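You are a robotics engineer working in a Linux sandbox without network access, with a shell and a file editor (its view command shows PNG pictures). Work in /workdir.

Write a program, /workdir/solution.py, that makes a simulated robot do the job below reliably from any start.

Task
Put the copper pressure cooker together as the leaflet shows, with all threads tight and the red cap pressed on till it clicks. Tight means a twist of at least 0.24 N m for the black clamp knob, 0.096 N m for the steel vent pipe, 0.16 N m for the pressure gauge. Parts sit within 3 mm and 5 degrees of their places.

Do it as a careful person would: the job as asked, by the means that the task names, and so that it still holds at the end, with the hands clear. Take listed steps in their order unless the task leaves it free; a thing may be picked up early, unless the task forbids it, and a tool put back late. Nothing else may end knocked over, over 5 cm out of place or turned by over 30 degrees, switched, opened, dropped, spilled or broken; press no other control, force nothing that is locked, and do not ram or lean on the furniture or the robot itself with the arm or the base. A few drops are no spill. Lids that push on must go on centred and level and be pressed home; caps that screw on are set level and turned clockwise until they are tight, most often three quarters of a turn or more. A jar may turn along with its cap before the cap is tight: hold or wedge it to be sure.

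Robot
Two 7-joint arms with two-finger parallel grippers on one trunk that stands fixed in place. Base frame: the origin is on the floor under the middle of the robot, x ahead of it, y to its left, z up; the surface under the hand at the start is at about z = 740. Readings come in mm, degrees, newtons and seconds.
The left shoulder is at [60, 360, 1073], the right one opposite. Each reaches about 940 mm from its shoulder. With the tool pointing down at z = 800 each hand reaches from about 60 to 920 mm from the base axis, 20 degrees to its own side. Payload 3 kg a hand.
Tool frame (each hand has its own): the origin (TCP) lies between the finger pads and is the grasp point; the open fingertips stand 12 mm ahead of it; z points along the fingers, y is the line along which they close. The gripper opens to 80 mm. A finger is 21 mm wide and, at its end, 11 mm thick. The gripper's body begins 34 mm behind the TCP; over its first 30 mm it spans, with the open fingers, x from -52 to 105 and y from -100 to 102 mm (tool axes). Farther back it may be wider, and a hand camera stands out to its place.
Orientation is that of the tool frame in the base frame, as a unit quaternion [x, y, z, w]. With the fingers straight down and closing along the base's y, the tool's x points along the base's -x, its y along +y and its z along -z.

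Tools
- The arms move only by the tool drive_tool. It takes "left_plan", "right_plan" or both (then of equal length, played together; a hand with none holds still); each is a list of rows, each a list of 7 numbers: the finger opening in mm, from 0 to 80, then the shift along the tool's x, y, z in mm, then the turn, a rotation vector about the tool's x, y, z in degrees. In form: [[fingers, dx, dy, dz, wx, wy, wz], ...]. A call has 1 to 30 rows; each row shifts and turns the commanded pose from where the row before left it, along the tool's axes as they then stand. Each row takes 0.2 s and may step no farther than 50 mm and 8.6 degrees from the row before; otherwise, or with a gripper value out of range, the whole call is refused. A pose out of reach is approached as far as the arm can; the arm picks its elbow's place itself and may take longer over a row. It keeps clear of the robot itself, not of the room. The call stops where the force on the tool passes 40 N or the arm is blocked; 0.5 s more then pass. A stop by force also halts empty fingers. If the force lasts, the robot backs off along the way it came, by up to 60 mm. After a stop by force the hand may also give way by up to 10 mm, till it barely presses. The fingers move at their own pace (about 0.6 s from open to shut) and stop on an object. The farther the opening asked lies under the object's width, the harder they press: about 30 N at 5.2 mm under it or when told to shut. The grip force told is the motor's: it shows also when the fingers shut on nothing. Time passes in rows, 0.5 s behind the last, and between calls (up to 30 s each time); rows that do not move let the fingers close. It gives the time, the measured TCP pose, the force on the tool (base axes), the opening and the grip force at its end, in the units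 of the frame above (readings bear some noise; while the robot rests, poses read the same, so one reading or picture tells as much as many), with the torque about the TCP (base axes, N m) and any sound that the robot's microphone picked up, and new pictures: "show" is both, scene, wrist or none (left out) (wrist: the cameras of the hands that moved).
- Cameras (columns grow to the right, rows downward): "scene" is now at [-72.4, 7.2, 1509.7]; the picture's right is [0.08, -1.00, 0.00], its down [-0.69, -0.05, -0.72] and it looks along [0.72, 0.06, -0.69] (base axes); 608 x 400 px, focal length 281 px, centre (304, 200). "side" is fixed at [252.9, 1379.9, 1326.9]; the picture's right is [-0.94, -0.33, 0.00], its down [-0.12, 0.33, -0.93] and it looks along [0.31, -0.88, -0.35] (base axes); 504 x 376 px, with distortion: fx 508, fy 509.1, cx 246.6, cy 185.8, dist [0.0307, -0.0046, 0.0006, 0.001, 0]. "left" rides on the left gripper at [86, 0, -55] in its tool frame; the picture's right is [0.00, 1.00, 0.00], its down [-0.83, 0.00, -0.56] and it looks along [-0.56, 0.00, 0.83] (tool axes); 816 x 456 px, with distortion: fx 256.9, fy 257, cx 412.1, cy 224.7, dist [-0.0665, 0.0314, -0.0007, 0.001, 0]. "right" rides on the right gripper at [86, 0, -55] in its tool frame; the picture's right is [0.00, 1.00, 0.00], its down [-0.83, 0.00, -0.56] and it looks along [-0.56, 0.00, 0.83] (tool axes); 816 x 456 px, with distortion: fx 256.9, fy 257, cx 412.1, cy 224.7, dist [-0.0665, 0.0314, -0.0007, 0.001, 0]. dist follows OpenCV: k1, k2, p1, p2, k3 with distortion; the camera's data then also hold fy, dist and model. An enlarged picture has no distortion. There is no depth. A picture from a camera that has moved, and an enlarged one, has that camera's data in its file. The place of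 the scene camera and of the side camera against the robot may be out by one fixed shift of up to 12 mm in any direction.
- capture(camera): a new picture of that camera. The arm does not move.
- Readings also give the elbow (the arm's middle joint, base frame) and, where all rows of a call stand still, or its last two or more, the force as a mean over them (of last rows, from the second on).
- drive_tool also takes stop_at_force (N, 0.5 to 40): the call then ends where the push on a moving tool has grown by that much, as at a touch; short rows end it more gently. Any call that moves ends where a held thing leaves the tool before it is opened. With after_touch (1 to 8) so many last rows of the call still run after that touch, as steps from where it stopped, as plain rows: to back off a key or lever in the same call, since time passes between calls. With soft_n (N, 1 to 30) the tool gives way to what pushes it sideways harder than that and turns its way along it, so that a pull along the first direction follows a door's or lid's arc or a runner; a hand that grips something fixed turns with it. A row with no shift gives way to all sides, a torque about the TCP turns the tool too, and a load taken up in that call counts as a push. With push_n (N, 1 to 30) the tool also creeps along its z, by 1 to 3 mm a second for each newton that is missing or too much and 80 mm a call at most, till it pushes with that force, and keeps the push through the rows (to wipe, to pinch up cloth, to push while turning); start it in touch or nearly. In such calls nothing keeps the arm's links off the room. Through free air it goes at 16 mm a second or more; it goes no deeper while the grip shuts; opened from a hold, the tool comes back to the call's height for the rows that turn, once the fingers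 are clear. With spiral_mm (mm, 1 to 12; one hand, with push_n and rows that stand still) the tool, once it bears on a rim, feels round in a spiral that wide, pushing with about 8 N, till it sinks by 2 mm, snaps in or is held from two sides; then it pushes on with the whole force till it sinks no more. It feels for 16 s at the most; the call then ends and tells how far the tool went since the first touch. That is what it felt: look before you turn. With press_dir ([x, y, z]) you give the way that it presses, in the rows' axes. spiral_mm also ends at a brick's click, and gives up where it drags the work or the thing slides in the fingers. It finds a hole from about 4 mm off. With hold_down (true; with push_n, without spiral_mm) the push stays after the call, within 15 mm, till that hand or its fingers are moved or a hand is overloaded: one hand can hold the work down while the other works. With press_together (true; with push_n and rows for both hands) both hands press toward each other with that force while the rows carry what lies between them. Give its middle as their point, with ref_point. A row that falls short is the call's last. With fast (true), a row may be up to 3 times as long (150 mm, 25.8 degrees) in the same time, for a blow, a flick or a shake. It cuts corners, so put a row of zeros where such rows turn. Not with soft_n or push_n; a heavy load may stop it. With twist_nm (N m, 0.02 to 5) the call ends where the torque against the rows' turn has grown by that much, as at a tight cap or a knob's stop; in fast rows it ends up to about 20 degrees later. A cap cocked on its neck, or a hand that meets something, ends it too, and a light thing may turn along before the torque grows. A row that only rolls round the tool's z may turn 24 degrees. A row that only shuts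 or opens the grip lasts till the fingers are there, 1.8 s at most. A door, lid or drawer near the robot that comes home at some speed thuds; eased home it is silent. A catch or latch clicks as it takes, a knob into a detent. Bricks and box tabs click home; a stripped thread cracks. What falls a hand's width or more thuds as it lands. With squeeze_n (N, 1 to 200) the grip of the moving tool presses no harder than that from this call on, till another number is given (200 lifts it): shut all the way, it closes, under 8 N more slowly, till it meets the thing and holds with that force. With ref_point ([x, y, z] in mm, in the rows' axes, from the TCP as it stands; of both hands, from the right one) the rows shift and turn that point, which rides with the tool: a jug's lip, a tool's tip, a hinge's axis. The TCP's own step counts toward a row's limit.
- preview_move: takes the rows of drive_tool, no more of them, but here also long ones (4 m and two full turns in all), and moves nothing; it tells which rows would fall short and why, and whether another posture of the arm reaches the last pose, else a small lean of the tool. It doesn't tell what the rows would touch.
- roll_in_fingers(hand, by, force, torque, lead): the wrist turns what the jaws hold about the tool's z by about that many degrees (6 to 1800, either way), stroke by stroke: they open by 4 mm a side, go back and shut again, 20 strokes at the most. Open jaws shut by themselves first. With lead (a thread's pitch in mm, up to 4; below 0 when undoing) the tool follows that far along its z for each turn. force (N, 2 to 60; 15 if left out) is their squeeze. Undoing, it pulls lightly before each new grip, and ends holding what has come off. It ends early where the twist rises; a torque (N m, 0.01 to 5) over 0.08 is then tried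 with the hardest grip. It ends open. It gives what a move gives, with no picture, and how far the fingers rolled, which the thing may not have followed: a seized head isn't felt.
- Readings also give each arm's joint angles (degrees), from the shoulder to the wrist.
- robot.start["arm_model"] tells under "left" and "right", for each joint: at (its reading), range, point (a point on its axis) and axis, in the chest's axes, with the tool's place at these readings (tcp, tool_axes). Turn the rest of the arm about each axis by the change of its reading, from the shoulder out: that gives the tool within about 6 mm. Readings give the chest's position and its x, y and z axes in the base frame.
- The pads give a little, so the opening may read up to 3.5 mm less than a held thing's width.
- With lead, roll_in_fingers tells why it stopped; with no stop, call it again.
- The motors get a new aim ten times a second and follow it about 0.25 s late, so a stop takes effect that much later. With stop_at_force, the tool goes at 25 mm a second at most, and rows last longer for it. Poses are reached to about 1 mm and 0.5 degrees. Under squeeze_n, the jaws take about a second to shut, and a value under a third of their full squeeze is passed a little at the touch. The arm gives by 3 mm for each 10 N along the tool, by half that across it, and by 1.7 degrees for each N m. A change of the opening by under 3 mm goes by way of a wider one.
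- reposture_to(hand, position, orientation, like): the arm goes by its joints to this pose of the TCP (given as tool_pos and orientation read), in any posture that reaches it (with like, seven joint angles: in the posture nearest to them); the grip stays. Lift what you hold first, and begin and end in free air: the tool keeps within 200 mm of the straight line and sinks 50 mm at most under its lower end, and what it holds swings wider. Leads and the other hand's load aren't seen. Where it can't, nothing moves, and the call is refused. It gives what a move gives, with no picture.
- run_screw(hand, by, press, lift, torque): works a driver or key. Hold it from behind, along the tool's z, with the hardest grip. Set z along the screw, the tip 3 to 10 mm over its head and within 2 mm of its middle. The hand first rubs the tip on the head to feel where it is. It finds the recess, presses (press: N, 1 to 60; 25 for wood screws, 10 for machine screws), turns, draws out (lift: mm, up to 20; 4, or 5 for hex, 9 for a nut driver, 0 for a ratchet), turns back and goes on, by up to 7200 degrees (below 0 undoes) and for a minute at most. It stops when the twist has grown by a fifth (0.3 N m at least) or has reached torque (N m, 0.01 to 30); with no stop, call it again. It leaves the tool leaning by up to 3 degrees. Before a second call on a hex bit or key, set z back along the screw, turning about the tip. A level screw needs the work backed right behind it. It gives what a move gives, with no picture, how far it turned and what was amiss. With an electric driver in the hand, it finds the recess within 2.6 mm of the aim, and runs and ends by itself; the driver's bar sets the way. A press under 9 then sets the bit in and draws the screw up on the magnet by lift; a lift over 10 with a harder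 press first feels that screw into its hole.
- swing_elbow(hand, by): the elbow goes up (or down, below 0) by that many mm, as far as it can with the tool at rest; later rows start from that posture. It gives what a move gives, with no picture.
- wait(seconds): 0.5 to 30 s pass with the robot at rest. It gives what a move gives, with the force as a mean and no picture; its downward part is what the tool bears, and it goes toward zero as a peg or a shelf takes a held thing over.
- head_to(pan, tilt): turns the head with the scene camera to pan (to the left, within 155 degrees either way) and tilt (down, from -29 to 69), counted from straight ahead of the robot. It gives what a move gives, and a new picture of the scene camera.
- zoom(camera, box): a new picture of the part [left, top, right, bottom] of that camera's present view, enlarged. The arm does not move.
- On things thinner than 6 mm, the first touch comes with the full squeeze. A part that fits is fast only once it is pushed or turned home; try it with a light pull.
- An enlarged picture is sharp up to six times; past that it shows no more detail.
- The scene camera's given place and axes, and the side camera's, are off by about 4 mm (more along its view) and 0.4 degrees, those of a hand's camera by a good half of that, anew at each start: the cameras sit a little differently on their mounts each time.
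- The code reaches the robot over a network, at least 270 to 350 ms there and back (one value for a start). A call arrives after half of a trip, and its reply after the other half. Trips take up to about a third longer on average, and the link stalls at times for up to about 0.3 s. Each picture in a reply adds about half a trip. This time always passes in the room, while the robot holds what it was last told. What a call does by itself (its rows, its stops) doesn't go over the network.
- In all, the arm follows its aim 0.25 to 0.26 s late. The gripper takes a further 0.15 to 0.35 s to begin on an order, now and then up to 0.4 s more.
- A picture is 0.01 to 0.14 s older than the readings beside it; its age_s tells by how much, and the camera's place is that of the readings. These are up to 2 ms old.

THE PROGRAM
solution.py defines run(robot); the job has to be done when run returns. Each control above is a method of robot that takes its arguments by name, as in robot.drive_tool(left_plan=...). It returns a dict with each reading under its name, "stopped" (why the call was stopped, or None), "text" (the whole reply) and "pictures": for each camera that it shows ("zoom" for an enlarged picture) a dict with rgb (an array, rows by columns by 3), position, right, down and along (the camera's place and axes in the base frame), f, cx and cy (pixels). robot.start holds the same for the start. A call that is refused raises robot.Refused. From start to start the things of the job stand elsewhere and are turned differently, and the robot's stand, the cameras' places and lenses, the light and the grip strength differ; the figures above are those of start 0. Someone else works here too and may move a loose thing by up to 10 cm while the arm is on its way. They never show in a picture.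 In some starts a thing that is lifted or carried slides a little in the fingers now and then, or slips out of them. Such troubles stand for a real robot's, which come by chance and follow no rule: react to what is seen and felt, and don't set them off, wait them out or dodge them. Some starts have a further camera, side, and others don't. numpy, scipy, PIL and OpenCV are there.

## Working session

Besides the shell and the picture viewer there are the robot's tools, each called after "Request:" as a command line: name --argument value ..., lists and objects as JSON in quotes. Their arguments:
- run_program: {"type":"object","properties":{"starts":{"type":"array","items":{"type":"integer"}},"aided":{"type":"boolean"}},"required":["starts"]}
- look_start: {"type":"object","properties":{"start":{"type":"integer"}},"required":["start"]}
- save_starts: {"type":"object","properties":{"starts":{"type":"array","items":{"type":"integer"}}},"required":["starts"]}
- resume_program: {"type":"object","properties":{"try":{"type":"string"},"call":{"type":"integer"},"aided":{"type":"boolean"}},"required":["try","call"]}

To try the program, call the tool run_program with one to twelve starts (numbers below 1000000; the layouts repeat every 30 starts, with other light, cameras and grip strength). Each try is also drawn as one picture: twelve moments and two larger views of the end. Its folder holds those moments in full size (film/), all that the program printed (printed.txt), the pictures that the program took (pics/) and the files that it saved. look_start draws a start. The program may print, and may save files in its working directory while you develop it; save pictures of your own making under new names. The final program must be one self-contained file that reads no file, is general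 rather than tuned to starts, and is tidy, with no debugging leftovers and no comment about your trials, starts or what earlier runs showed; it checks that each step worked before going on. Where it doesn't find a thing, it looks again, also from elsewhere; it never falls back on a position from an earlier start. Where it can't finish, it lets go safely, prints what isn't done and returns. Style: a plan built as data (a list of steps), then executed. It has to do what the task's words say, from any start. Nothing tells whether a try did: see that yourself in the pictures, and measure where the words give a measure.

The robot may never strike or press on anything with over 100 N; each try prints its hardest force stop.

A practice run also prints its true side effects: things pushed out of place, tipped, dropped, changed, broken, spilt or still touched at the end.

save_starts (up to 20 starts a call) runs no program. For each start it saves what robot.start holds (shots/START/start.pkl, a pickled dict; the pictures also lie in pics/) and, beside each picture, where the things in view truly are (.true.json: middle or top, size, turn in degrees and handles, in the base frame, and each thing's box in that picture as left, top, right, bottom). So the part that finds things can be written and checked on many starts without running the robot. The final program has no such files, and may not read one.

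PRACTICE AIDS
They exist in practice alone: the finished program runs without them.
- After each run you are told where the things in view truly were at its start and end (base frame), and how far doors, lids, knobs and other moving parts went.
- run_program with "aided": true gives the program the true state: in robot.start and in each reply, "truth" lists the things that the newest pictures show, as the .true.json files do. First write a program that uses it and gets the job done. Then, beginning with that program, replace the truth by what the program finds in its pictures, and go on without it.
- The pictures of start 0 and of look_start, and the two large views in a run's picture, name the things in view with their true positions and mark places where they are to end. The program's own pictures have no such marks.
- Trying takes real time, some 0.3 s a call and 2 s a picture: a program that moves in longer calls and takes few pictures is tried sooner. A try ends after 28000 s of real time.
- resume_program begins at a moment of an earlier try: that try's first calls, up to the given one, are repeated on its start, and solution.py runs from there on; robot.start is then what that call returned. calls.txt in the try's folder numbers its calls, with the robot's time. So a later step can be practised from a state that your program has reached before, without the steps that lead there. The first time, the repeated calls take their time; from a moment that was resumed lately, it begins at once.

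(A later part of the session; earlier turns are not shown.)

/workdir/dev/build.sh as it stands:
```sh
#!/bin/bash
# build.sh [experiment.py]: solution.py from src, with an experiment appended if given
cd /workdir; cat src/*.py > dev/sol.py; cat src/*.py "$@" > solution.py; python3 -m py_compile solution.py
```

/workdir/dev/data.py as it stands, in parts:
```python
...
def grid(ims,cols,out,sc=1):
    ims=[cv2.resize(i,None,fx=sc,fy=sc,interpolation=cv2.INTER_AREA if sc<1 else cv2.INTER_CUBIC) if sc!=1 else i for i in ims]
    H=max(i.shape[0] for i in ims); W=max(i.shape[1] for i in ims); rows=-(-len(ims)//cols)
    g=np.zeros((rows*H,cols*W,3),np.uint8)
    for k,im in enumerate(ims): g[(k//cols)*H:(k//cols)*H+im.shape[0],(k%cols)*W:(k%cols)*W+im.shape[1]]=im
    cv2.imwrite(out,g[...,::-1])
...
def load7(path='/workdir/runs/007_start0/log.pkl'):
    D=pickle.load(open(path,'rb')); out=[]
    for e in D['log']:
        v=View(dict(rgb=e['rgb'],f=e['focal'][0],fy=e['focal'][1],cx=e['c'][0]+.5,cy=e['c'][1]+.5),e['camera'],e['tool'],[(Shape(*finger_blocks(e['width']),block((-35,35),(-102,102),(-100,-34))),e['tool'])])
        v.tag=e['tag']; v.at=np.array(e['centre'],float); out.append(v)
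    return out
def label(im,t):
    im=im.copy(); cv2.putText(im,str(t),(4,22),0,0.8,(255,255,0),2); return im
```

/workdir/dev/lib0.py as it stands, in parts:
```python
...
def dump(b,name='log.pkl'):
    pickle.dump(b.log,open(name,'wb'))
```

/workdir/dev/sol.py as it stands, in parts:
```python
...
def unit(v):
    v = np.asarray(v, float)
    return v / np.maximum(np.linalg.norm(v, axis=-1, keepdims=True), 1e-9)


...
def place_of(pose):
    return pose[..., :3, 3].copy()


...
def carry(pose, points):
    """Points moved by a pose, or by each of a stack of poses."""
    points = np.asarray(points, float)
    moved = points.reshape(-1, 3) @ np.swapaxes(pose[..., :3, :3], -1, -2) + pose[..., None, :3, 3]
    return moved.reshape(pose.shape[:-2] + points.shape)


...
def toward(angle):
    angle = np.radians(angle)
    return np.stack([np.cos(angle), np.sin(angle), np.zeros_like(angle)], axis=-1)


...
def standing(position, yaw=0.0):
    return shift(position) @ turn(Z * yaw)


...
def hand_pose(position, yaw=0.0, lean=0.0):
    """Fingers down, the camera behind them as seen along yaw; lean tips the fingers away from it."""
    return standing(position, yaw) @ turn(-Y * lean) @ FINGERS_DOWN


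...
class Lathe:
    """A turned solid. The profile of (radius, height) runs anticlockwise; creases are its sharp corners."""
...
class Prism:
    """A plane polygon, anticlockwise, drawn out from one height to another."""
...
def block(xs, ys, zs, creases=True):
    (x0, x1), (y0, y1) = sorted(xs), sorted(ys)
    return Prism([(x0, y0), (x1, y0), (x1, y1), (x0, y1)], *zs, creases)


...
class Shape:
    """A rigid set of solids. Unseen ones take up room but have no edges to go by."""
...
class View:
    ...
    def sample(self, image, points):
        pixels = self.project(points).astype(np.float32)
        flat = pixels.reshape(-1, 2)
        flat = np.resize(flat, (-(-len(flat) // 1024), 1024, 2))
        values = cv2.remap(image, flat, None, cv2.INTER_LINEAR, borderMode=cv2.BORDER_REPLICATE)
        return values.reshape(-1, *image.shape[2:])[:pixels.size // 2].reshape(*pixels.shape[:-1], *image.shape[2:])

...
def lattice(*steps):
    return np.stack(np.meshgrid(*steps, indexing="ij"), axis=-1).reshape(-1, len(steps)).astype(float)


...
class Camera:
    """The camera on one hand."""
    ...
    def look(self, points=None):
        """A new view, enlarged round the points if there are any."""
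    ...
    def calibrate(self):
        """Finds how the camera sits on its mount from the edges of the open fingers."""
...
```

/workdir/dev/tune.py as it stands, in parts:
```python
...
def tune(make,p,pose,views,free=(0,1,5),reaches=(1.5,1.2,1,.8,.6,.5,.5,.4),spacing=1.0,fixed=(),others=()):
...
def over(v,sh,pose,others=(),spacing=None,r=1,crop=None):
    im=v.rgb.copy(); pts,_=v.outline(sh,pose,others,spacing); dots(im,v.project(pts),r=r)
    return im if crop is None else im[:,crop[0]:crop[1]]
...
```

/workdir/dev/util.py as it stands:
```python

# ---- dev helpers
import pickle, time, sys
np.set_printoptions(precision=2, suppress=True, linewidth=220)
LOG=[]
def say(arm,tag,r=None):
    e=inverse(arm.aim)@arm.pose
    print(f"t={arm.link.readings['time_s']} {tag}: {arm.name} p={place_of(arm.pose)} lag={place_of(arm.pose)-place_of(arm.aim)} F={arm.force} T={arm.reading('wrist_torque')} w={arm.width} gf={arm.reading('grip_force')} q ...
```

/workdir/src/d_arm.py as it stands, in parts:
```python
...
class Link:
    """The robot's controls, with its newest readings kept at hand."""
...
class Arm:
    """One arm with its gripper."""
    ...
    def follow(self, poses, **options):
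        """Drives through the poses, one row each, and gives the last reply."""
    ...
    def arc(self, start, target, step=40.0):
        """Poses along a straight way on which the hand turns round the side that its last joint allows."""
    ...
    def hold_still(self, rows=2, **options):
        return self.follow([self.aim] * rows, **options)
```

View /workdir/v/m.png

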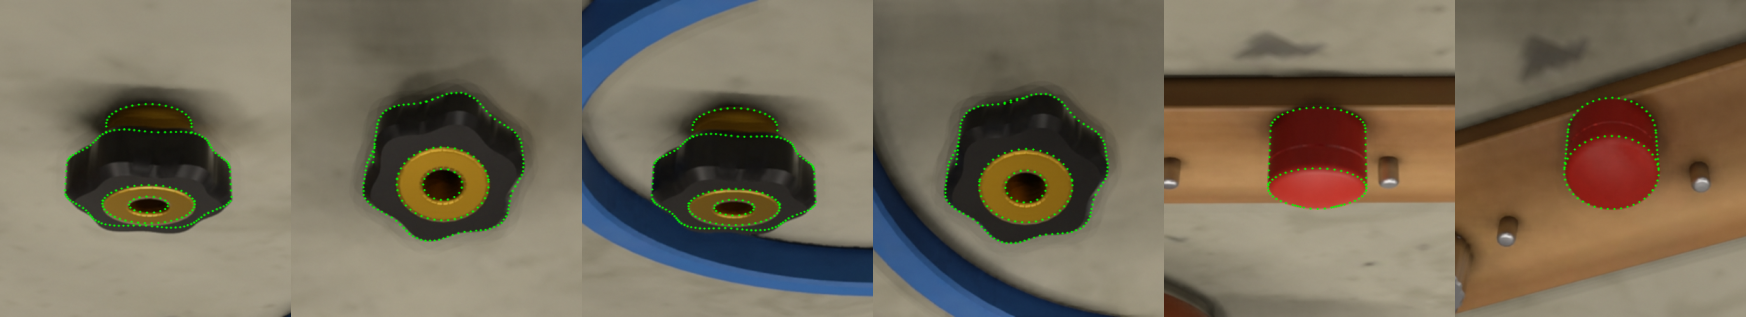

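View /workdir/v/m2.png

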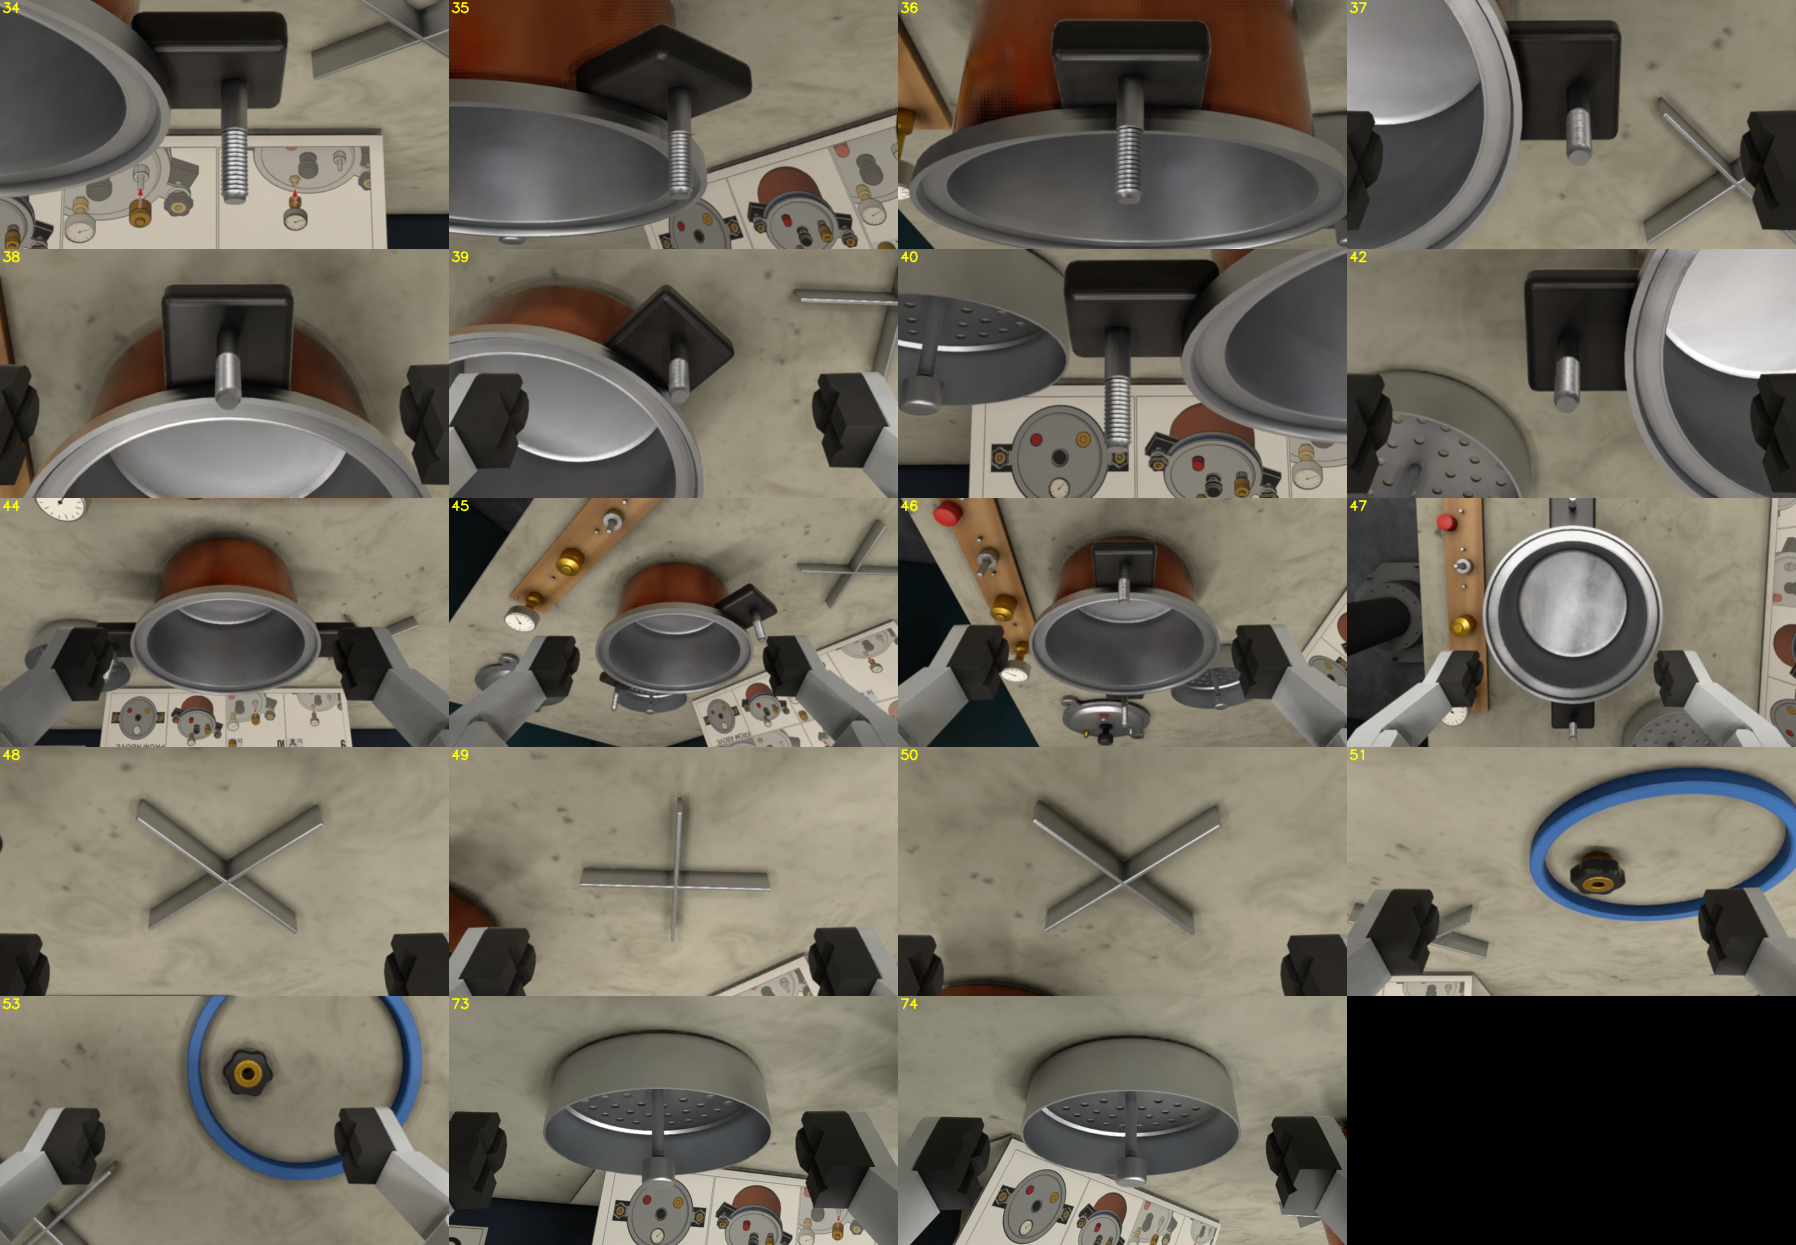

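```bash
cd /workdir/dev && python3 -c "
from data import *
V=load7()
grid([label(V[i].rgb,i) for i in (55,56,57,58,59,61,62,63,64,65,67,68,69,70,71)],3,'../v/m2.png',0.72)
"
```

```text
(no output)
```

View /workdir/v/m2.png

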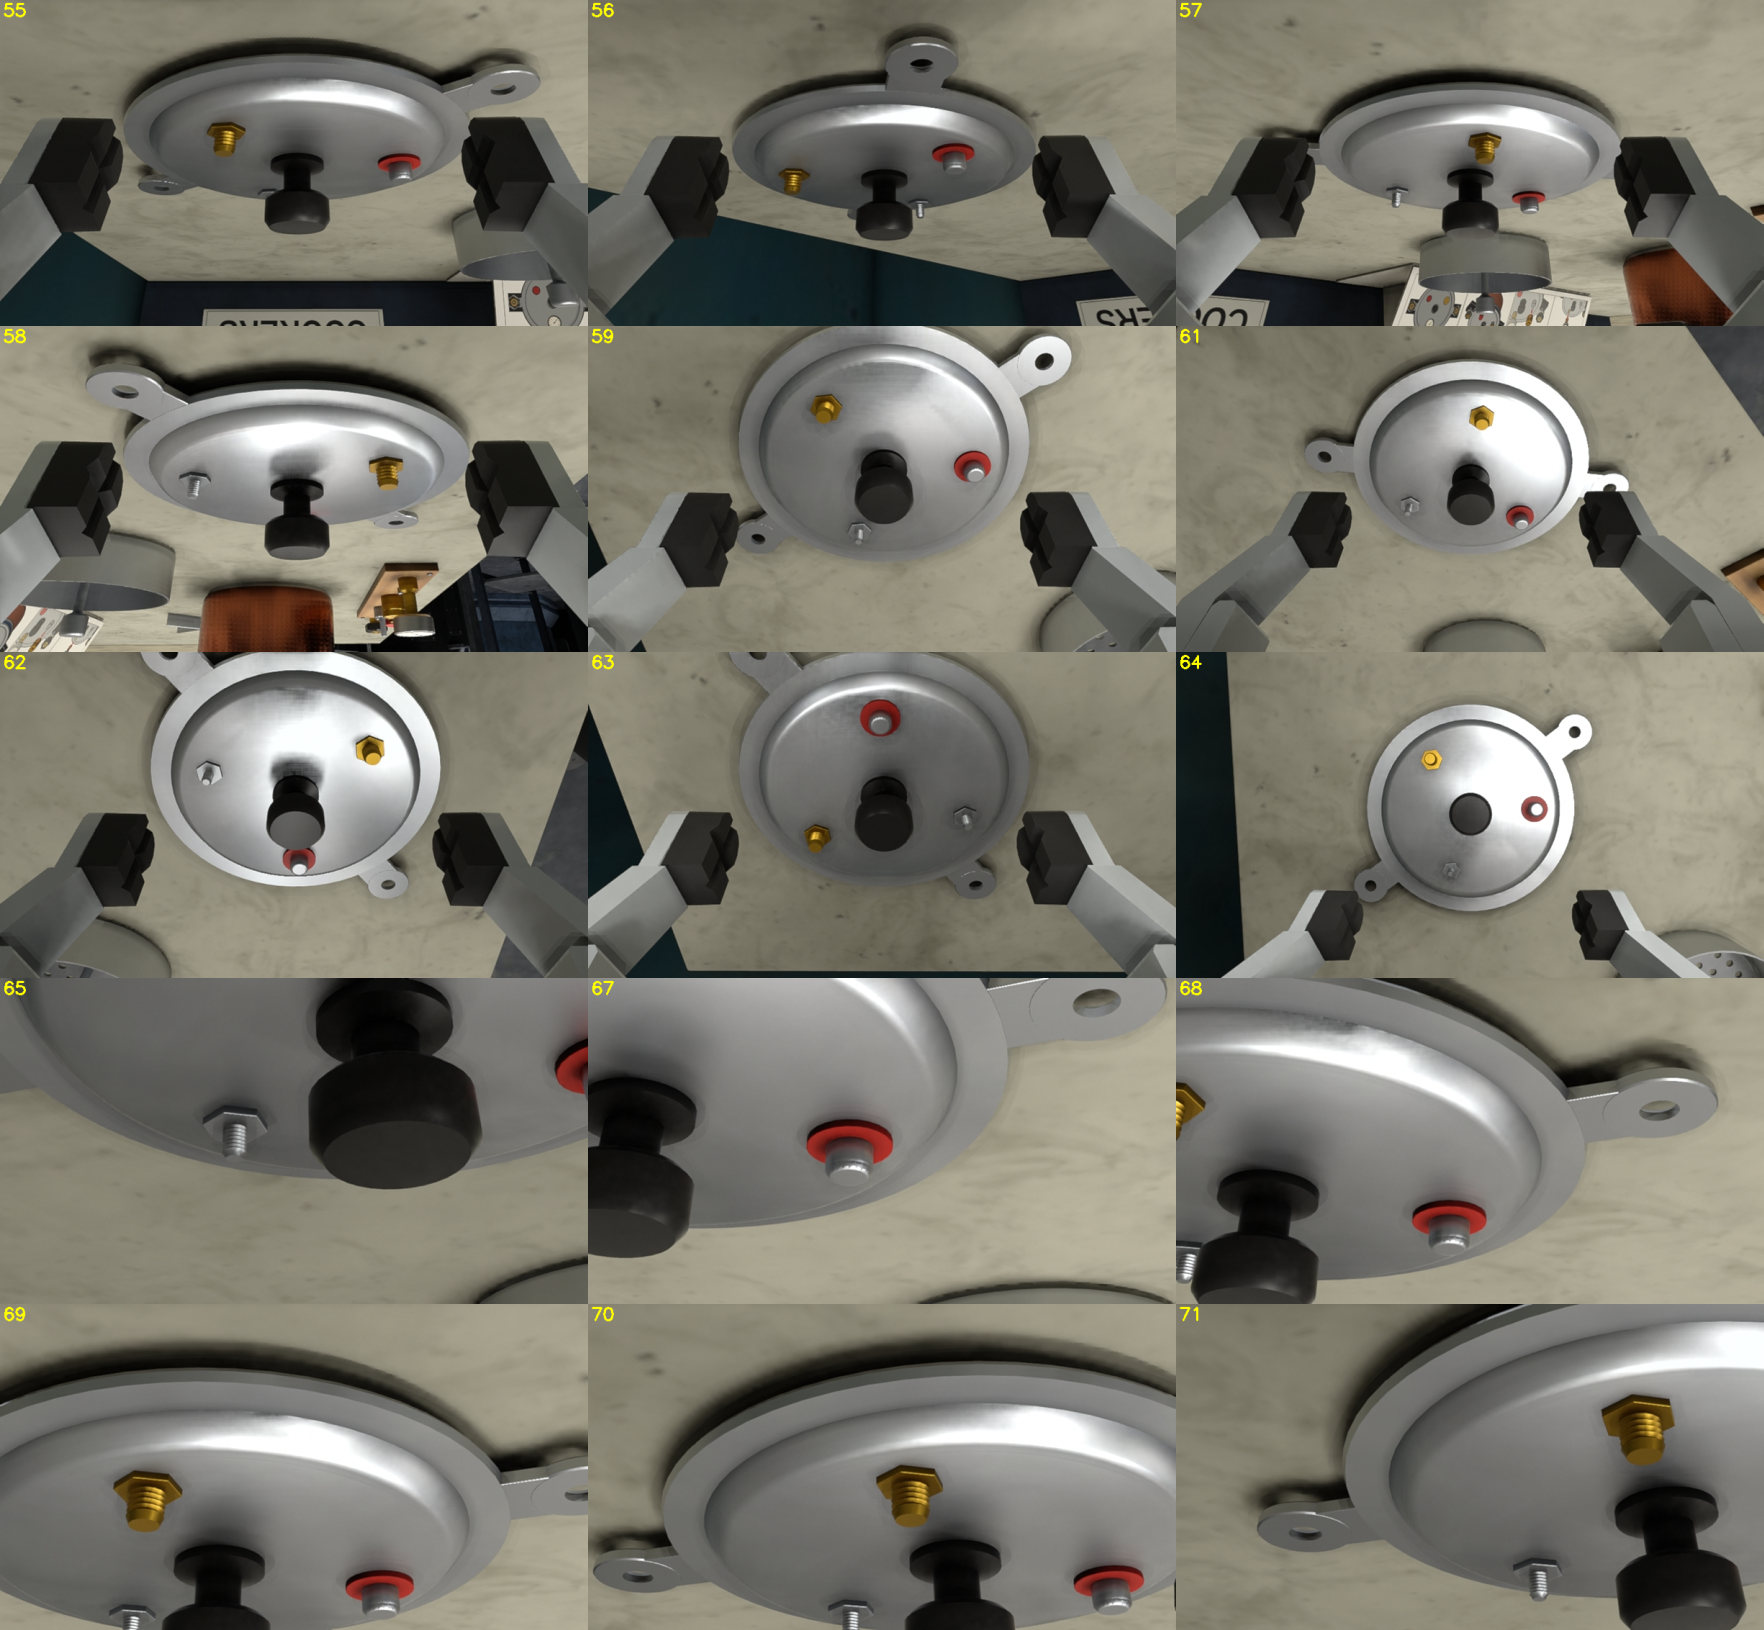

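```bash
cd /workdir/dev && cat >> tune.py <<'EOF'
def plane(v,origin,ex,ey,xs,ys,sc,st=10):
    gx=np.arange(xs[0],xs[1],1/sc); gy=np.arange(ys[1],ys[0],-1/sc)
    P=np.array(origin)+gx[None,:,None]*np.array(ex)+gy[:,None,None]*np.array(ey)
    im=v.sample(v.rgb,P).copy()
    for x in np.arange(np.ceil(xs[0]/st)*st,xs[1],st):
        c=int((x-xs[0])*sc); im[::4,c]=(0,255,255); cv2.putText(im,'%d'%x,(c+1,im.shape[0]-3),0,0.36,(255,255,0))
    for y in np.arange(np.ceil(ys[0]/st)*st,ys[1],st):
        r=min(int((ys[1]-y)*sc),im.shape[0]-1); im[r,::4]=(0,255,255); cv2.putText(im,'%d'%y,(1,r-2),0,0.36,(255,255,0))
    return im
def profile(v,c,xs,ys,sc,st=5):
    ex=unit(np.cross(Z,v.eye-c)); return plane(v,c,ex,Z,xs,ys,sc,st)
EOF
python3 -c "
from tune import *
V=load7()
P=standing((701,-266,740),127)
a=plane(V[64],carry(P,[0,0,19]),P[:3,0],P[:3,1],(-70,70),(-70,70),4)
b=plane(V[64],carry(P,[0,0,11.5]),P[:3,0],P[:3,1],(70,135),(-35,35),8,5)
c=profile(V[65],place_of(P),(-25,25),(10,60),11)
grid([a,b,c],3,'../v/m.png')
"
```

```text
(no output)
```

View /workdir/v/m.png

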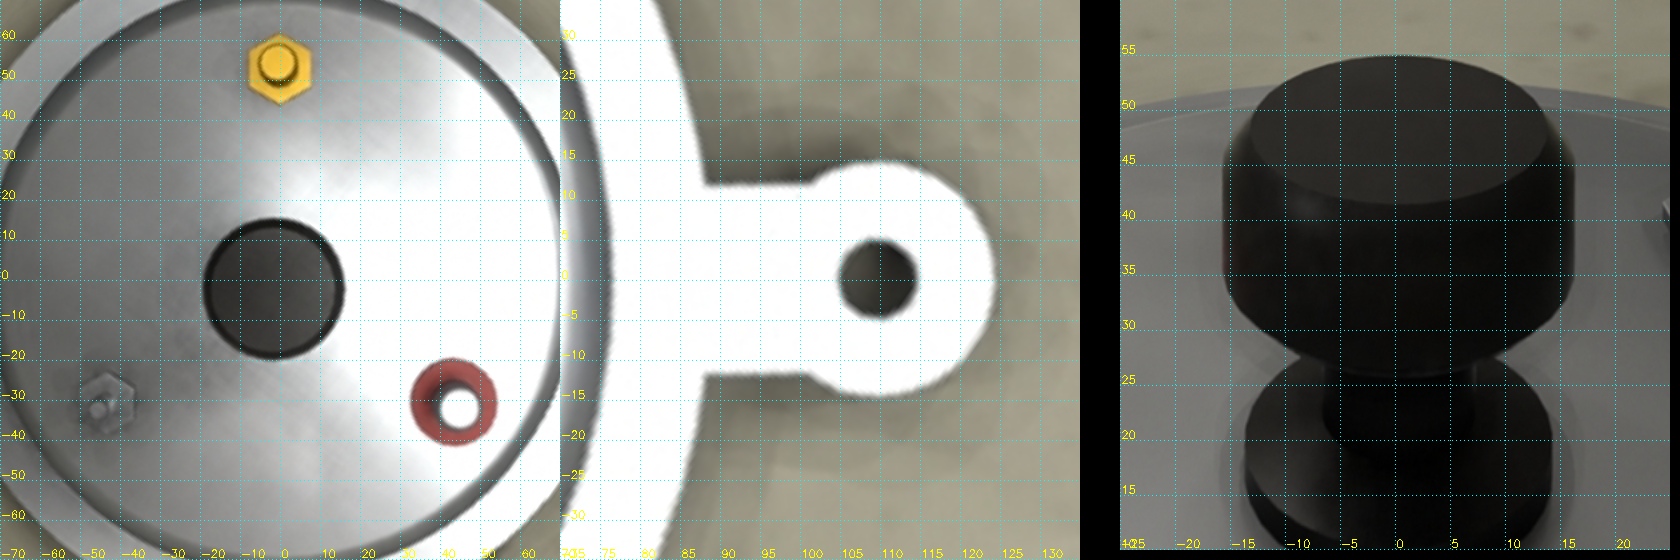

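```bash
cd /workdir/dev && cat > m2.py <<'EOF'
from tune import *
import inspect
V=load7(); ims=[]
def hexagon(r,at,ph=30): return toward(np.arange(6)*60.+ph)[:,:2]*r+at
def lid(R=89.5,z0=7.5,z1=11.5,rd=76.5,rd2=70,zd2=16.5,zt=18,ex=110,er=14.8,eh=5.2,ew=12,e0=8,e1=11.5,
        fr=14,fz=21,nr=6.5,k0=33,k1=35.5,kr=16,k2=45,kr2=13.5,k3=48.5,
        gy=53,gh=8.7,gz=19.5,gr=5,gt=29,px=43.4,py=30.4,ph=7.8,pz=19.5,pr=3,pt=29,cx=43.4,cy=30.4,cw=10.7,cz=19.5,cr=6,ct=27):
    G,Pp,C=(0,gy),(-px,-py),(cx,-cy)
    return Shape(Lathe([(0,0),(74,0),(74,z0),(R,z0),(R,z1),(rd,z1),(rd2,zd2),(50,zt),(0,zt)],(4,5)),
        Lathe([(0,zt-1),(fr,zt-1),(fr,fz),(nr,fz),(nr,k0),(kr-3,k0),(kr,k1),(kr,k2),(kr2,k3),(0,k3)],(1,)),
        *[Lathe([(eh,e0),(er,e0),(er,e1),(eh,e1)],(2,3),(s*ex,0)) for s in(1,-1)],
        *[block((s*85,s*(ex-7)),(-ew,ew),(e0,e1-.01),False) for s in(1,-1)],
        Prism(hexagon(gh,G),16,gz),Lathe([(0,17),(gr,17),(gr,gt-1),(gr-1,gt),(0,gt)],(),G),
        Prism(hexagon(ph,Pp),16,pz),Lathe([(0,17),(pr,17),(pr,pt-1),(pr-1,pt),(0,pt)],(),Pp),
        Lathe([(0,16),(cw,16),(cw,cz),(cr,cz),(cr,ct-1),(cr-1,ct),(0,ct)],(2,),C))
def pot(ro=79,rb=76,zb=3,zl=85,R=90.3,zt=93.7,rl=87,zf=89.7,ri=76,zi=4.5,hx=126,hw=23,h0=68,h1=78,sx=110,sr=4,st=120):
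    return Shape(Lathe([(0,0),(rb,0),(ro,zb),(ro,zl),(R,zl),(R,zt),(rl,zt),(rl,zf),(ri,zf),(ri,zi),(0,zi)],(4,5,6,7,8,9)),
        *[block((s*78,s*hx),(-hw,hw),(h0,h1),False) for s in(1,-1)],
        *[Lathe([(0,h1),(sr,h1),(sr,st-1),(sr-1,st),(0,st)],(),(s*sx,0)) for s in (1,-1)])
def trivet(L=67,t=1.3,h=16): return Shape(block((-L,L),(-t,t),(0,h)),block((-t,t),(-L,L),(0,h-.01)))
def ring(ri=76.5,ro=85.5,h=10.8): return Shape(Lathe([(ri,0),(ro,0),(ro,h),(ri,h)],(2,3)))
def insert(ro=72,h=36,ri=70.3,zf=2,rp=4,k0=50,kr=10,k1=62):
    return Shape(Lathe([(0,0),(ro,0),(ro,h),(ri,h),(ri,zf),(rp,zf),(rp,k0),(kr,k0),(kr,k1),(0,k1)],(2,3,4,8)))
jobs=dict(lid=(lid,range(55,73),standing((701,-266,740),127),(0,1,5),(55,58,59,65,67,71)),
 pot=(pot,range(34,48),standing((740,146,740),-90),(0,1,5),(34,36,37,40,44,47)),
 trivet=(trivet,range(48,51),standing((851,349,740),-47),(0,1,5),(48,49)),
 ring=(ring,range(51,55),standing((730,540,740)),(0,1),(51,53)),
 insert=(insert,range(73,75),standing((883,-63,740)),(0,1),(73,74)))
if __name__=='__main__':
  for n in sys.argv[2:]:
    make,idx,pose,free,show=jobs[n]
    p={k:v.default for k,v in inspect.signature(make).parameters.items()}
    p,pose=tune(make,p,pose,[V[i] for i in idx],free,reaches=(2.5,2,1.5,1.2,1,.8,.6) if n!='lid' else (1.5,1.2,.9,.7,.6),spacing=2.0,fixed=('zt',) if n=='lid' else ())
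    ims+=[over(V[i],make(**p),pose,spacing=2) for i in show]
  grid(ims,2 if len(ims)<7 else 3,sys.argv[1],1 if len(ims)<7 else .75)
EOF
(time python3 m2.py ../v/m.png lid) & (time python3 m2.py ../v/m2.png pot trivet ring insert); wait
```

```text
{'ro': 77.66, 'rb': 76.0, 'zb': 0.34, 'zl': 86.02, 'R': 90.49, 'zt': 93.74, 'rl': 87.41, 'zf': 89.69, 'ri': 76.28, 'zi': 6.11, 'hx': 125.88, 'hw': 24.39, 'h0': 69.72, 'h1': 80.51, 'sx': 110.06, 'sr': 3.97, 'st': 119.97} weak: ['rb', 'zb']
[740.42 145.59 740.  ] [  0.     0.   -89.95] support 0.39
{'L': 66.89, 't': 0.95, 'h': 15.01} weak: []
[850.92 349.31 740.  ] [  0.     0.   -47.34] support 0.47
{'ri': 76.41, 'ro': 85.5, 'h': 9.63} weak: []
[730.46 540.06 740.  ] [0. 0. 0.] support 0.55
{'ro': 70.11, 'h': 36.22, 'ri': 70.07, 'zf': 0.97, 'rp': 3.94, 'k0': 49.07, 'kr': 9.79, 'k1': 61.31} weak: []
[882.46 -63.2  740.  ] [0. 0. 0.] support 0.63
{'R': 89.05, 'z0': 6.82, 'z1': 10.67, 'rd': 76.87, 'rd2': 71.39, 'zd2': 16.97, 'zt': 18.0, 'ex': 110.01, 'er': 14.64, 'eh': 4.85, 'ew': 11.87, 'e0': 7.02, 'e1': 10.61, 'fr': 13.82, 'fz': 20.78, 'nr': 6.75, 'k0': 34.22, 'k1': 36.57, 'kr': 15.68, 'k2': 45.27, 'kr2': 13.26, 'k3': 48.8, 'gy': 52.91, 'gh': 8.88, 'gz': 19.44, 'gr': 4.7, 'gt': 28.71, 'px': 43.53, 'py': 30.52, 'ph': 7.82, 'pz': 19.3, 'pr': 2.5, 'pt': 27.85, 'cx': 43.4, 'cy': 30.51, 'cw': 10.92, 'cz': 19.54, 'cr': 5.95, 'ct': 27.26} weak: []
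[ 701.21 -265.98  740.  ] [  0.     0.   127.14] support 0.56
real	0m35.056s
user	0m34.467s
sys	0m0.351s

real	1m44.006s
user	1m43.444s
sys	0m0.296s
```

View /workdir/v/m.png

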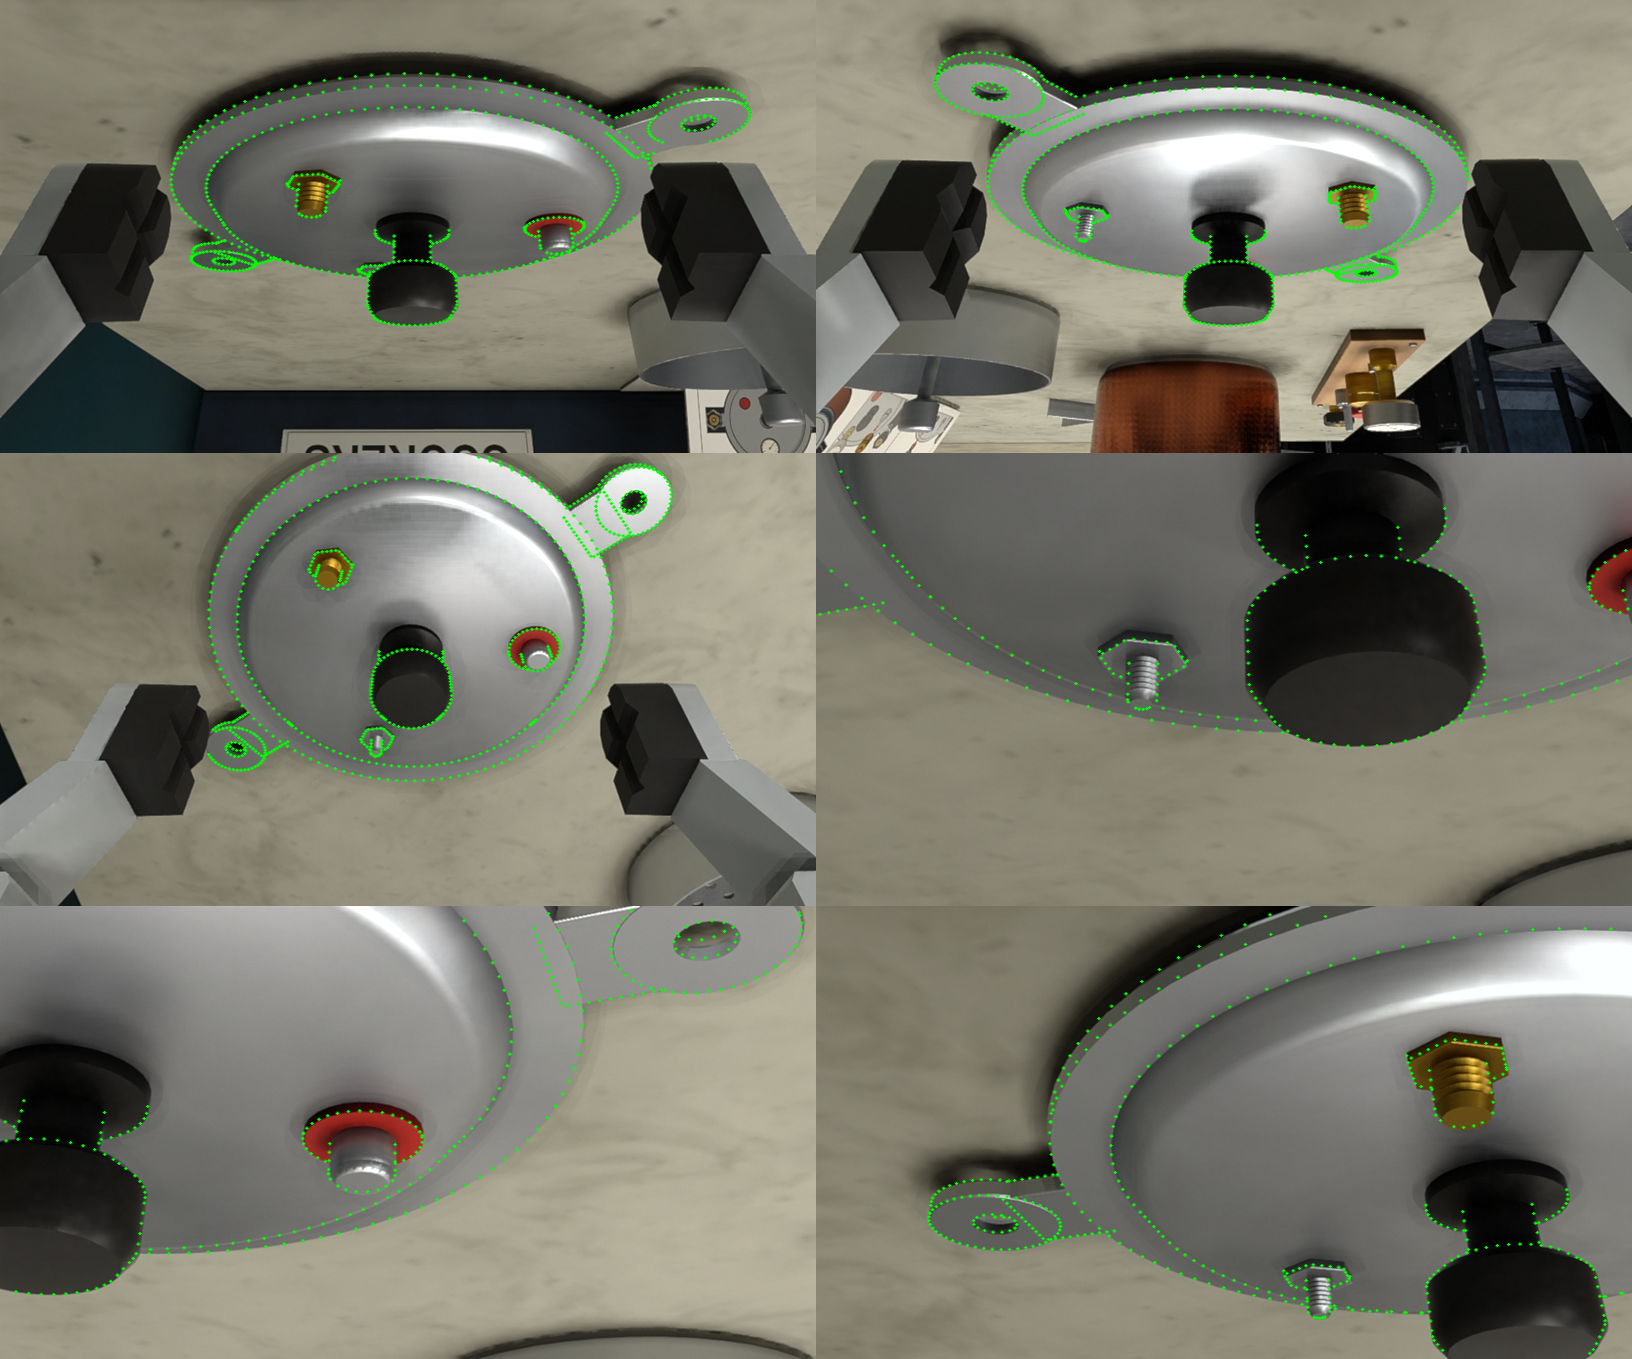

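View /workdir/v/m2.png

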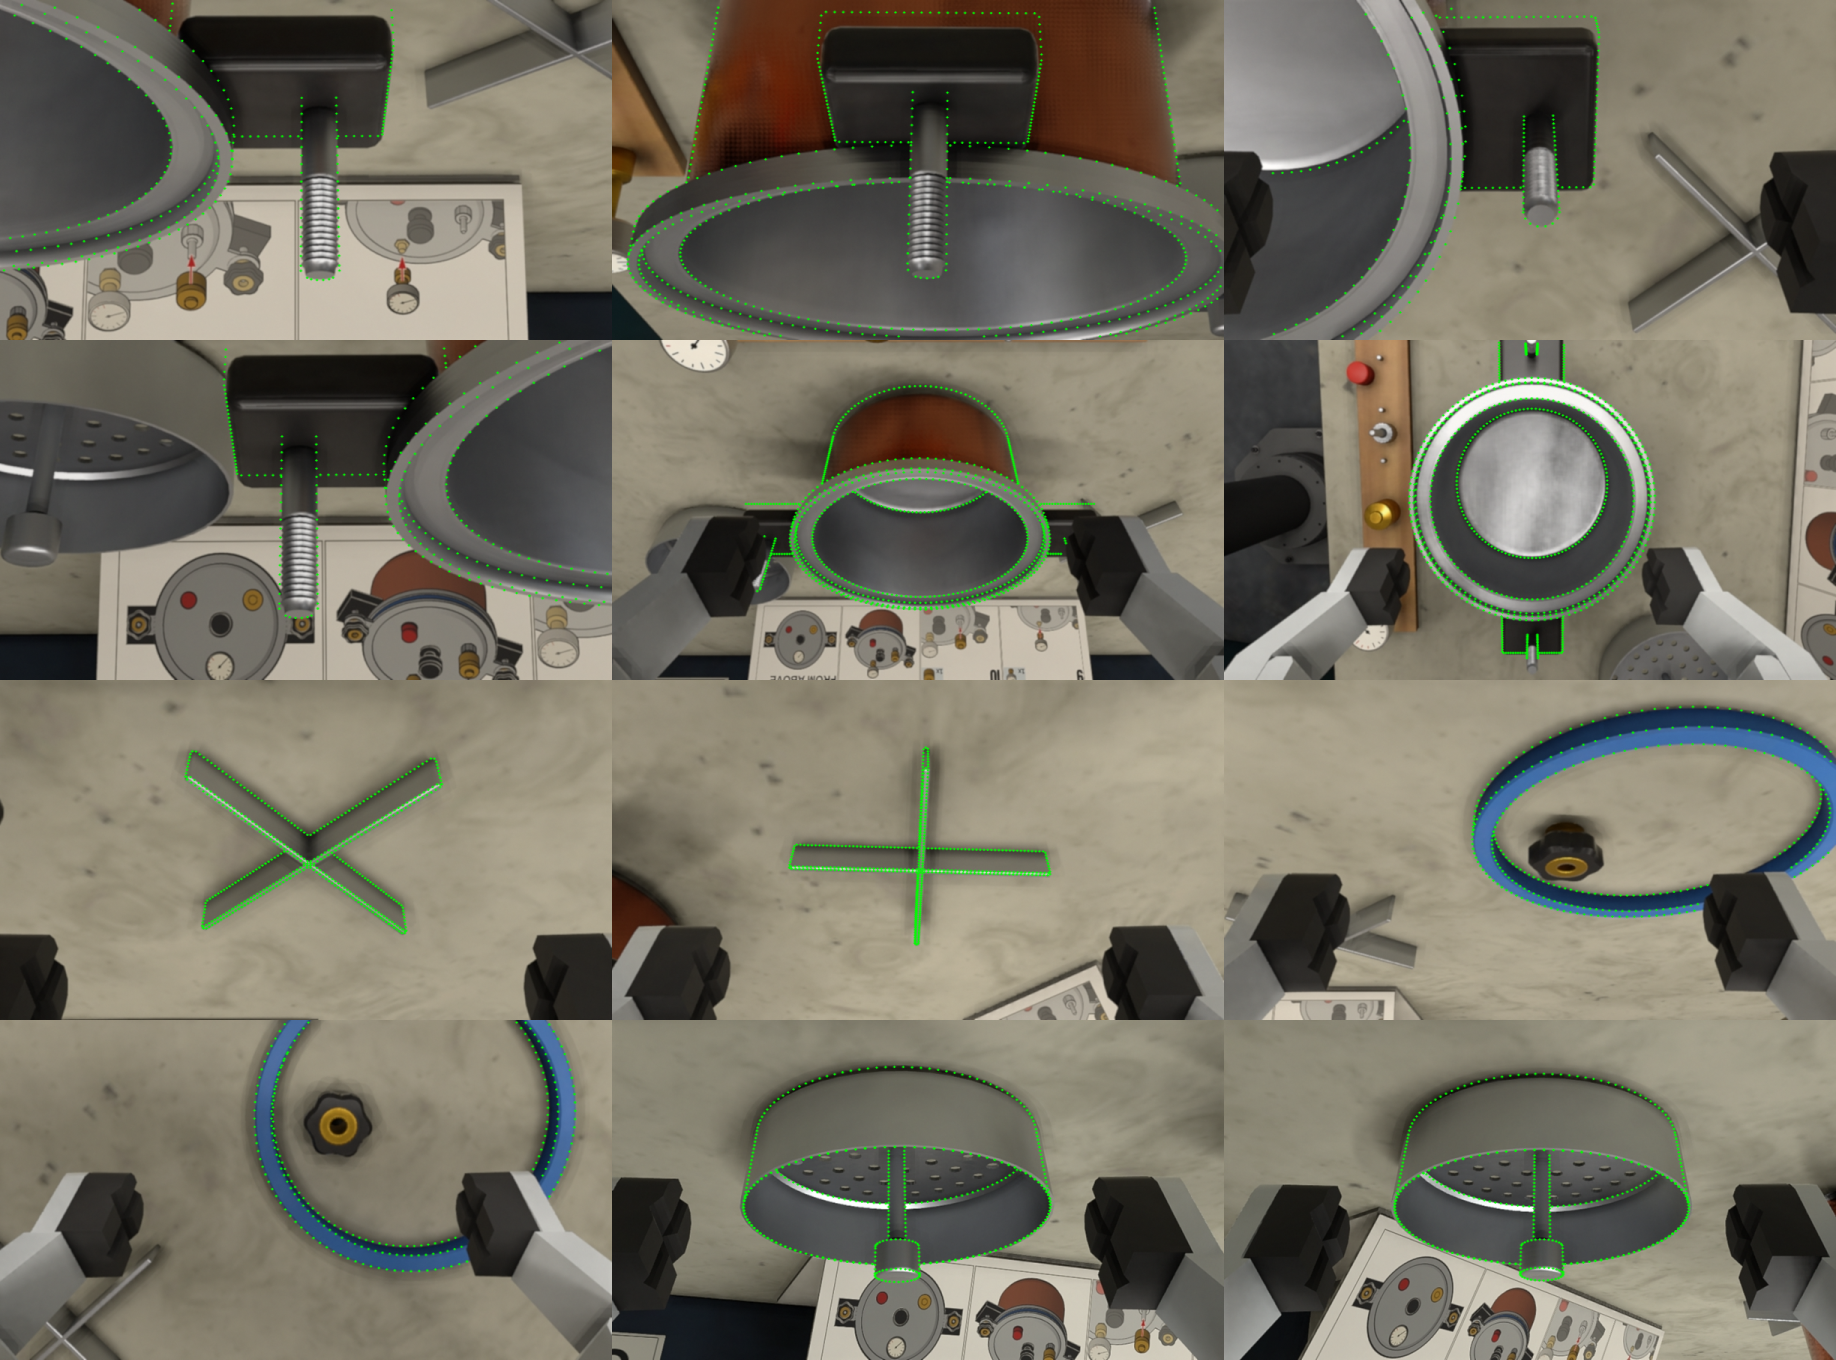

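```bash
cd /workdir/dev && python3 - <<'EOF'
s=open('m2.py').read()
s=s.replace("hx=126,hw=23,h0=68,h1=78","hx=126,hw=25,h0=75,h1=85").replace("ri=76,zi=4.5","ri=76.2,zi=5,rf=74,zi2=7").replace("(ri,zf),(ri,zi),(0,zi)],(4,5,6,7,8,9))","(ri,zf),(ri,zi2),(rf,zi),(0,zi)],(4,5,6,7,8,9))").replace("Lathe([(0,0),(rb,0),(ro,zb),(ro,zl)","Lathe([(0,0),(rb,0),(ro,zb),(ro,zl)").replace("rb=76,zb=3","rb=76,zb=3")
s=s.replace("def insert(ro=72,h=36,ri=70.3,zf=2,","def insert(rb=70,ro=71.7,h=36,ri=70.3,zf=3,").replace("Lathe([(0,0),(ro,0),(ro,h),(ri,h),(ri,zf),(rp,zf),(rp,k0),(kr,k0),(kr,k1),(0,k1)],(2,3,4,8))","Lathe([(0,0),(rb,0),(ro,h),(ri,h),(ri-1,zf),(rp,zf),(rp,k0),(kr,k0),(kr,k1),(0,k1)],(3,4,8))")
s=s.replace("reaches=(2.5,2,1.5,1.2,1,.8,.6)","reaches=(1.5,1.2,1,.8,.6,.6)")
open('m2.py','w').write(s)
EOF
python3 m2.py ../v/m2.png pot insert
cd .. && cat > dev/e6.py <<'EOF'
def run(robot):
    link=Link(robot); arms={h:Arm(link,h) for h in ('left','right')}; cams={h:Camera(a) for h,a in arms.items()}
    def go(a,P): a.follow(a.arc(a.aim,P)+[P,P])
    try:
        for h,a in arms.items():
            go(a,hand_pose((430,a.side*520,1020))); go(a,hand_pose((600,a.side*400,1000))); cams[h].calibrate()
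        for h,o in (('left','right'),('right','left')):
            a,b=arms[h],arms[o]; s=a.side
            go(b,hand_pose((600,-s*300,1000))); go(a,hand_pose((600,s*300,1000)))
            for yaw,w in ((0,80),(45*s,80),(90*s,80),(90*s,0),(-90*s,0),(-90*s,80)):
                b.opening=w; go(b,hand_pose((600,-s*130,1010),yaw)); b.hold_still(3)
                go(a,hand_pose((600,s*130,1000),-s*90,35))
                for r in (130,45):
                    v=cams[h].look(carry(b.pose,[0,0,-60 if r>50 else -10])+lattice(*[(-r,r)]*3)*[1,.2,1])
                    LOG.append(dict(hand=h,tag='hand',centre=[0,0,0],other=b.pose,ow=b.width,rgb=v.rgb,camera=v.camera,tool=v.tool,focal=v.focal,c=v.centre,width=a.width))
                go(a,hand_pose((600,s*200,1000),-s*90,35))
            go(a,hand_pose((600,s*300,1000)))
    finally:
        pickle.dump(dict(log=LOG),open('log.pkl','wb'))
EOF
dev/build.sh dev/util.py dev/e6.py
```

```text
{'ro': 77.74, 'rb': 76.0, 'zb': 0.85, 'zl': 86.04, 'R': 90.5, 'zt': 93.75, 'rl': 87.41, 'zf': 89.71, 'ri': 76.27, 'zi': 5.0, 'rf': 74.0, 'zi2': 6.13, 'hx': 125.32, 'hw': 23.26, 'h0': 73.41, 'h1': 83.89, 'sx': 110.05, 'sr': 3.96, 'st': 119.97} weak: ['rb', 'zb', 'zi', 'rf']
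[740.38 145.58 740.  ] [  0.     0.   -89.98] support 0.44
{'rb': 70.89, 'ro': 71.66, 'h': 36.08, 'ri': 70.12, 'zf': 4.83, 'rp': 3.94, 'k0': 48.99, 'kr': 9.82, 'k1': 61.24} weak: []
[882.67 -63.06 740.  ] [0. 0. 0.] support 0.58
```

Request:
run_program --starts '[0]' --aided true

```text
start 0: the program ran to its end; ended at 146 s after 88 calls; force stops 0; side effects: none; picture: runs/008_start0/film.png
truly, at the start (base frame, mm): copper cooker pot middle [740.0, 146.0, 800.0], turned -90.0 degrees; cross trivet middle [851.0, 349.0, 748.0], turned -47.0 degrees; steel steamer insert middle [883.0, -63.0, 771.0], turned -103.0 degrees; blue sealing ring middle [752.0, 483.0, 745.0], turned -65.0 degrees; steel cooker lid middle [701.0, -266.0, 764.0], turned 127.0 degrees; brass valve weight middle [594.0, 119.0, 761.0], turned -87.0 degrees; black clamp knob middle [584.0, 366.0, 749.0], turned -5.0 degrees; black clamp knob middle [732.0, 499.0, 749.0], turned 54.0 degrees; steel vent pipe middle [597.0, 198.0, 764.0], turned -106.0 degrees; red safety cap middle [576.0, 255.0, 756.0], turned 15.0 degrees; pressure gauge middle [593.0, 21.0, 771.0], turned -90.0 degrees
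truly, at the end (base frame, mm): copper cooker pot middle [740.0, 146.0, 800.0], turned -90.0 degrees; cross trivet middle [851.0, 349.0, 748.0], turned -47.0 degrees; steel steamer insert middle [883.0, -63.0, 771.0], turned -103.0 degrees; blue sealing ring middle [752.0, 483.0, 745.0], turned -65.0 degrees; steel cooker lid middle [701.0, -266.0, 764.0], turned 127.0 degrees; brass valve weight middle [594.0, 119.0, 761.0], turned -87.0 degrees; black clamp knob middle [584.0, 366.0, 749.0], turned -5.0 degrees; black clamp knob middle [732.0, 499.0, 749.0], turned 54.0 degrees; steel vent pipe middle [597.0, 198.0, 764.0], turned -106.0 degrees; red safety cap middle [576.0, 255.0, 756.0], turned 15.0 degrees; pressure gauge middle [593.0, 21.0, 771.0], turned -90.0 degrees
```

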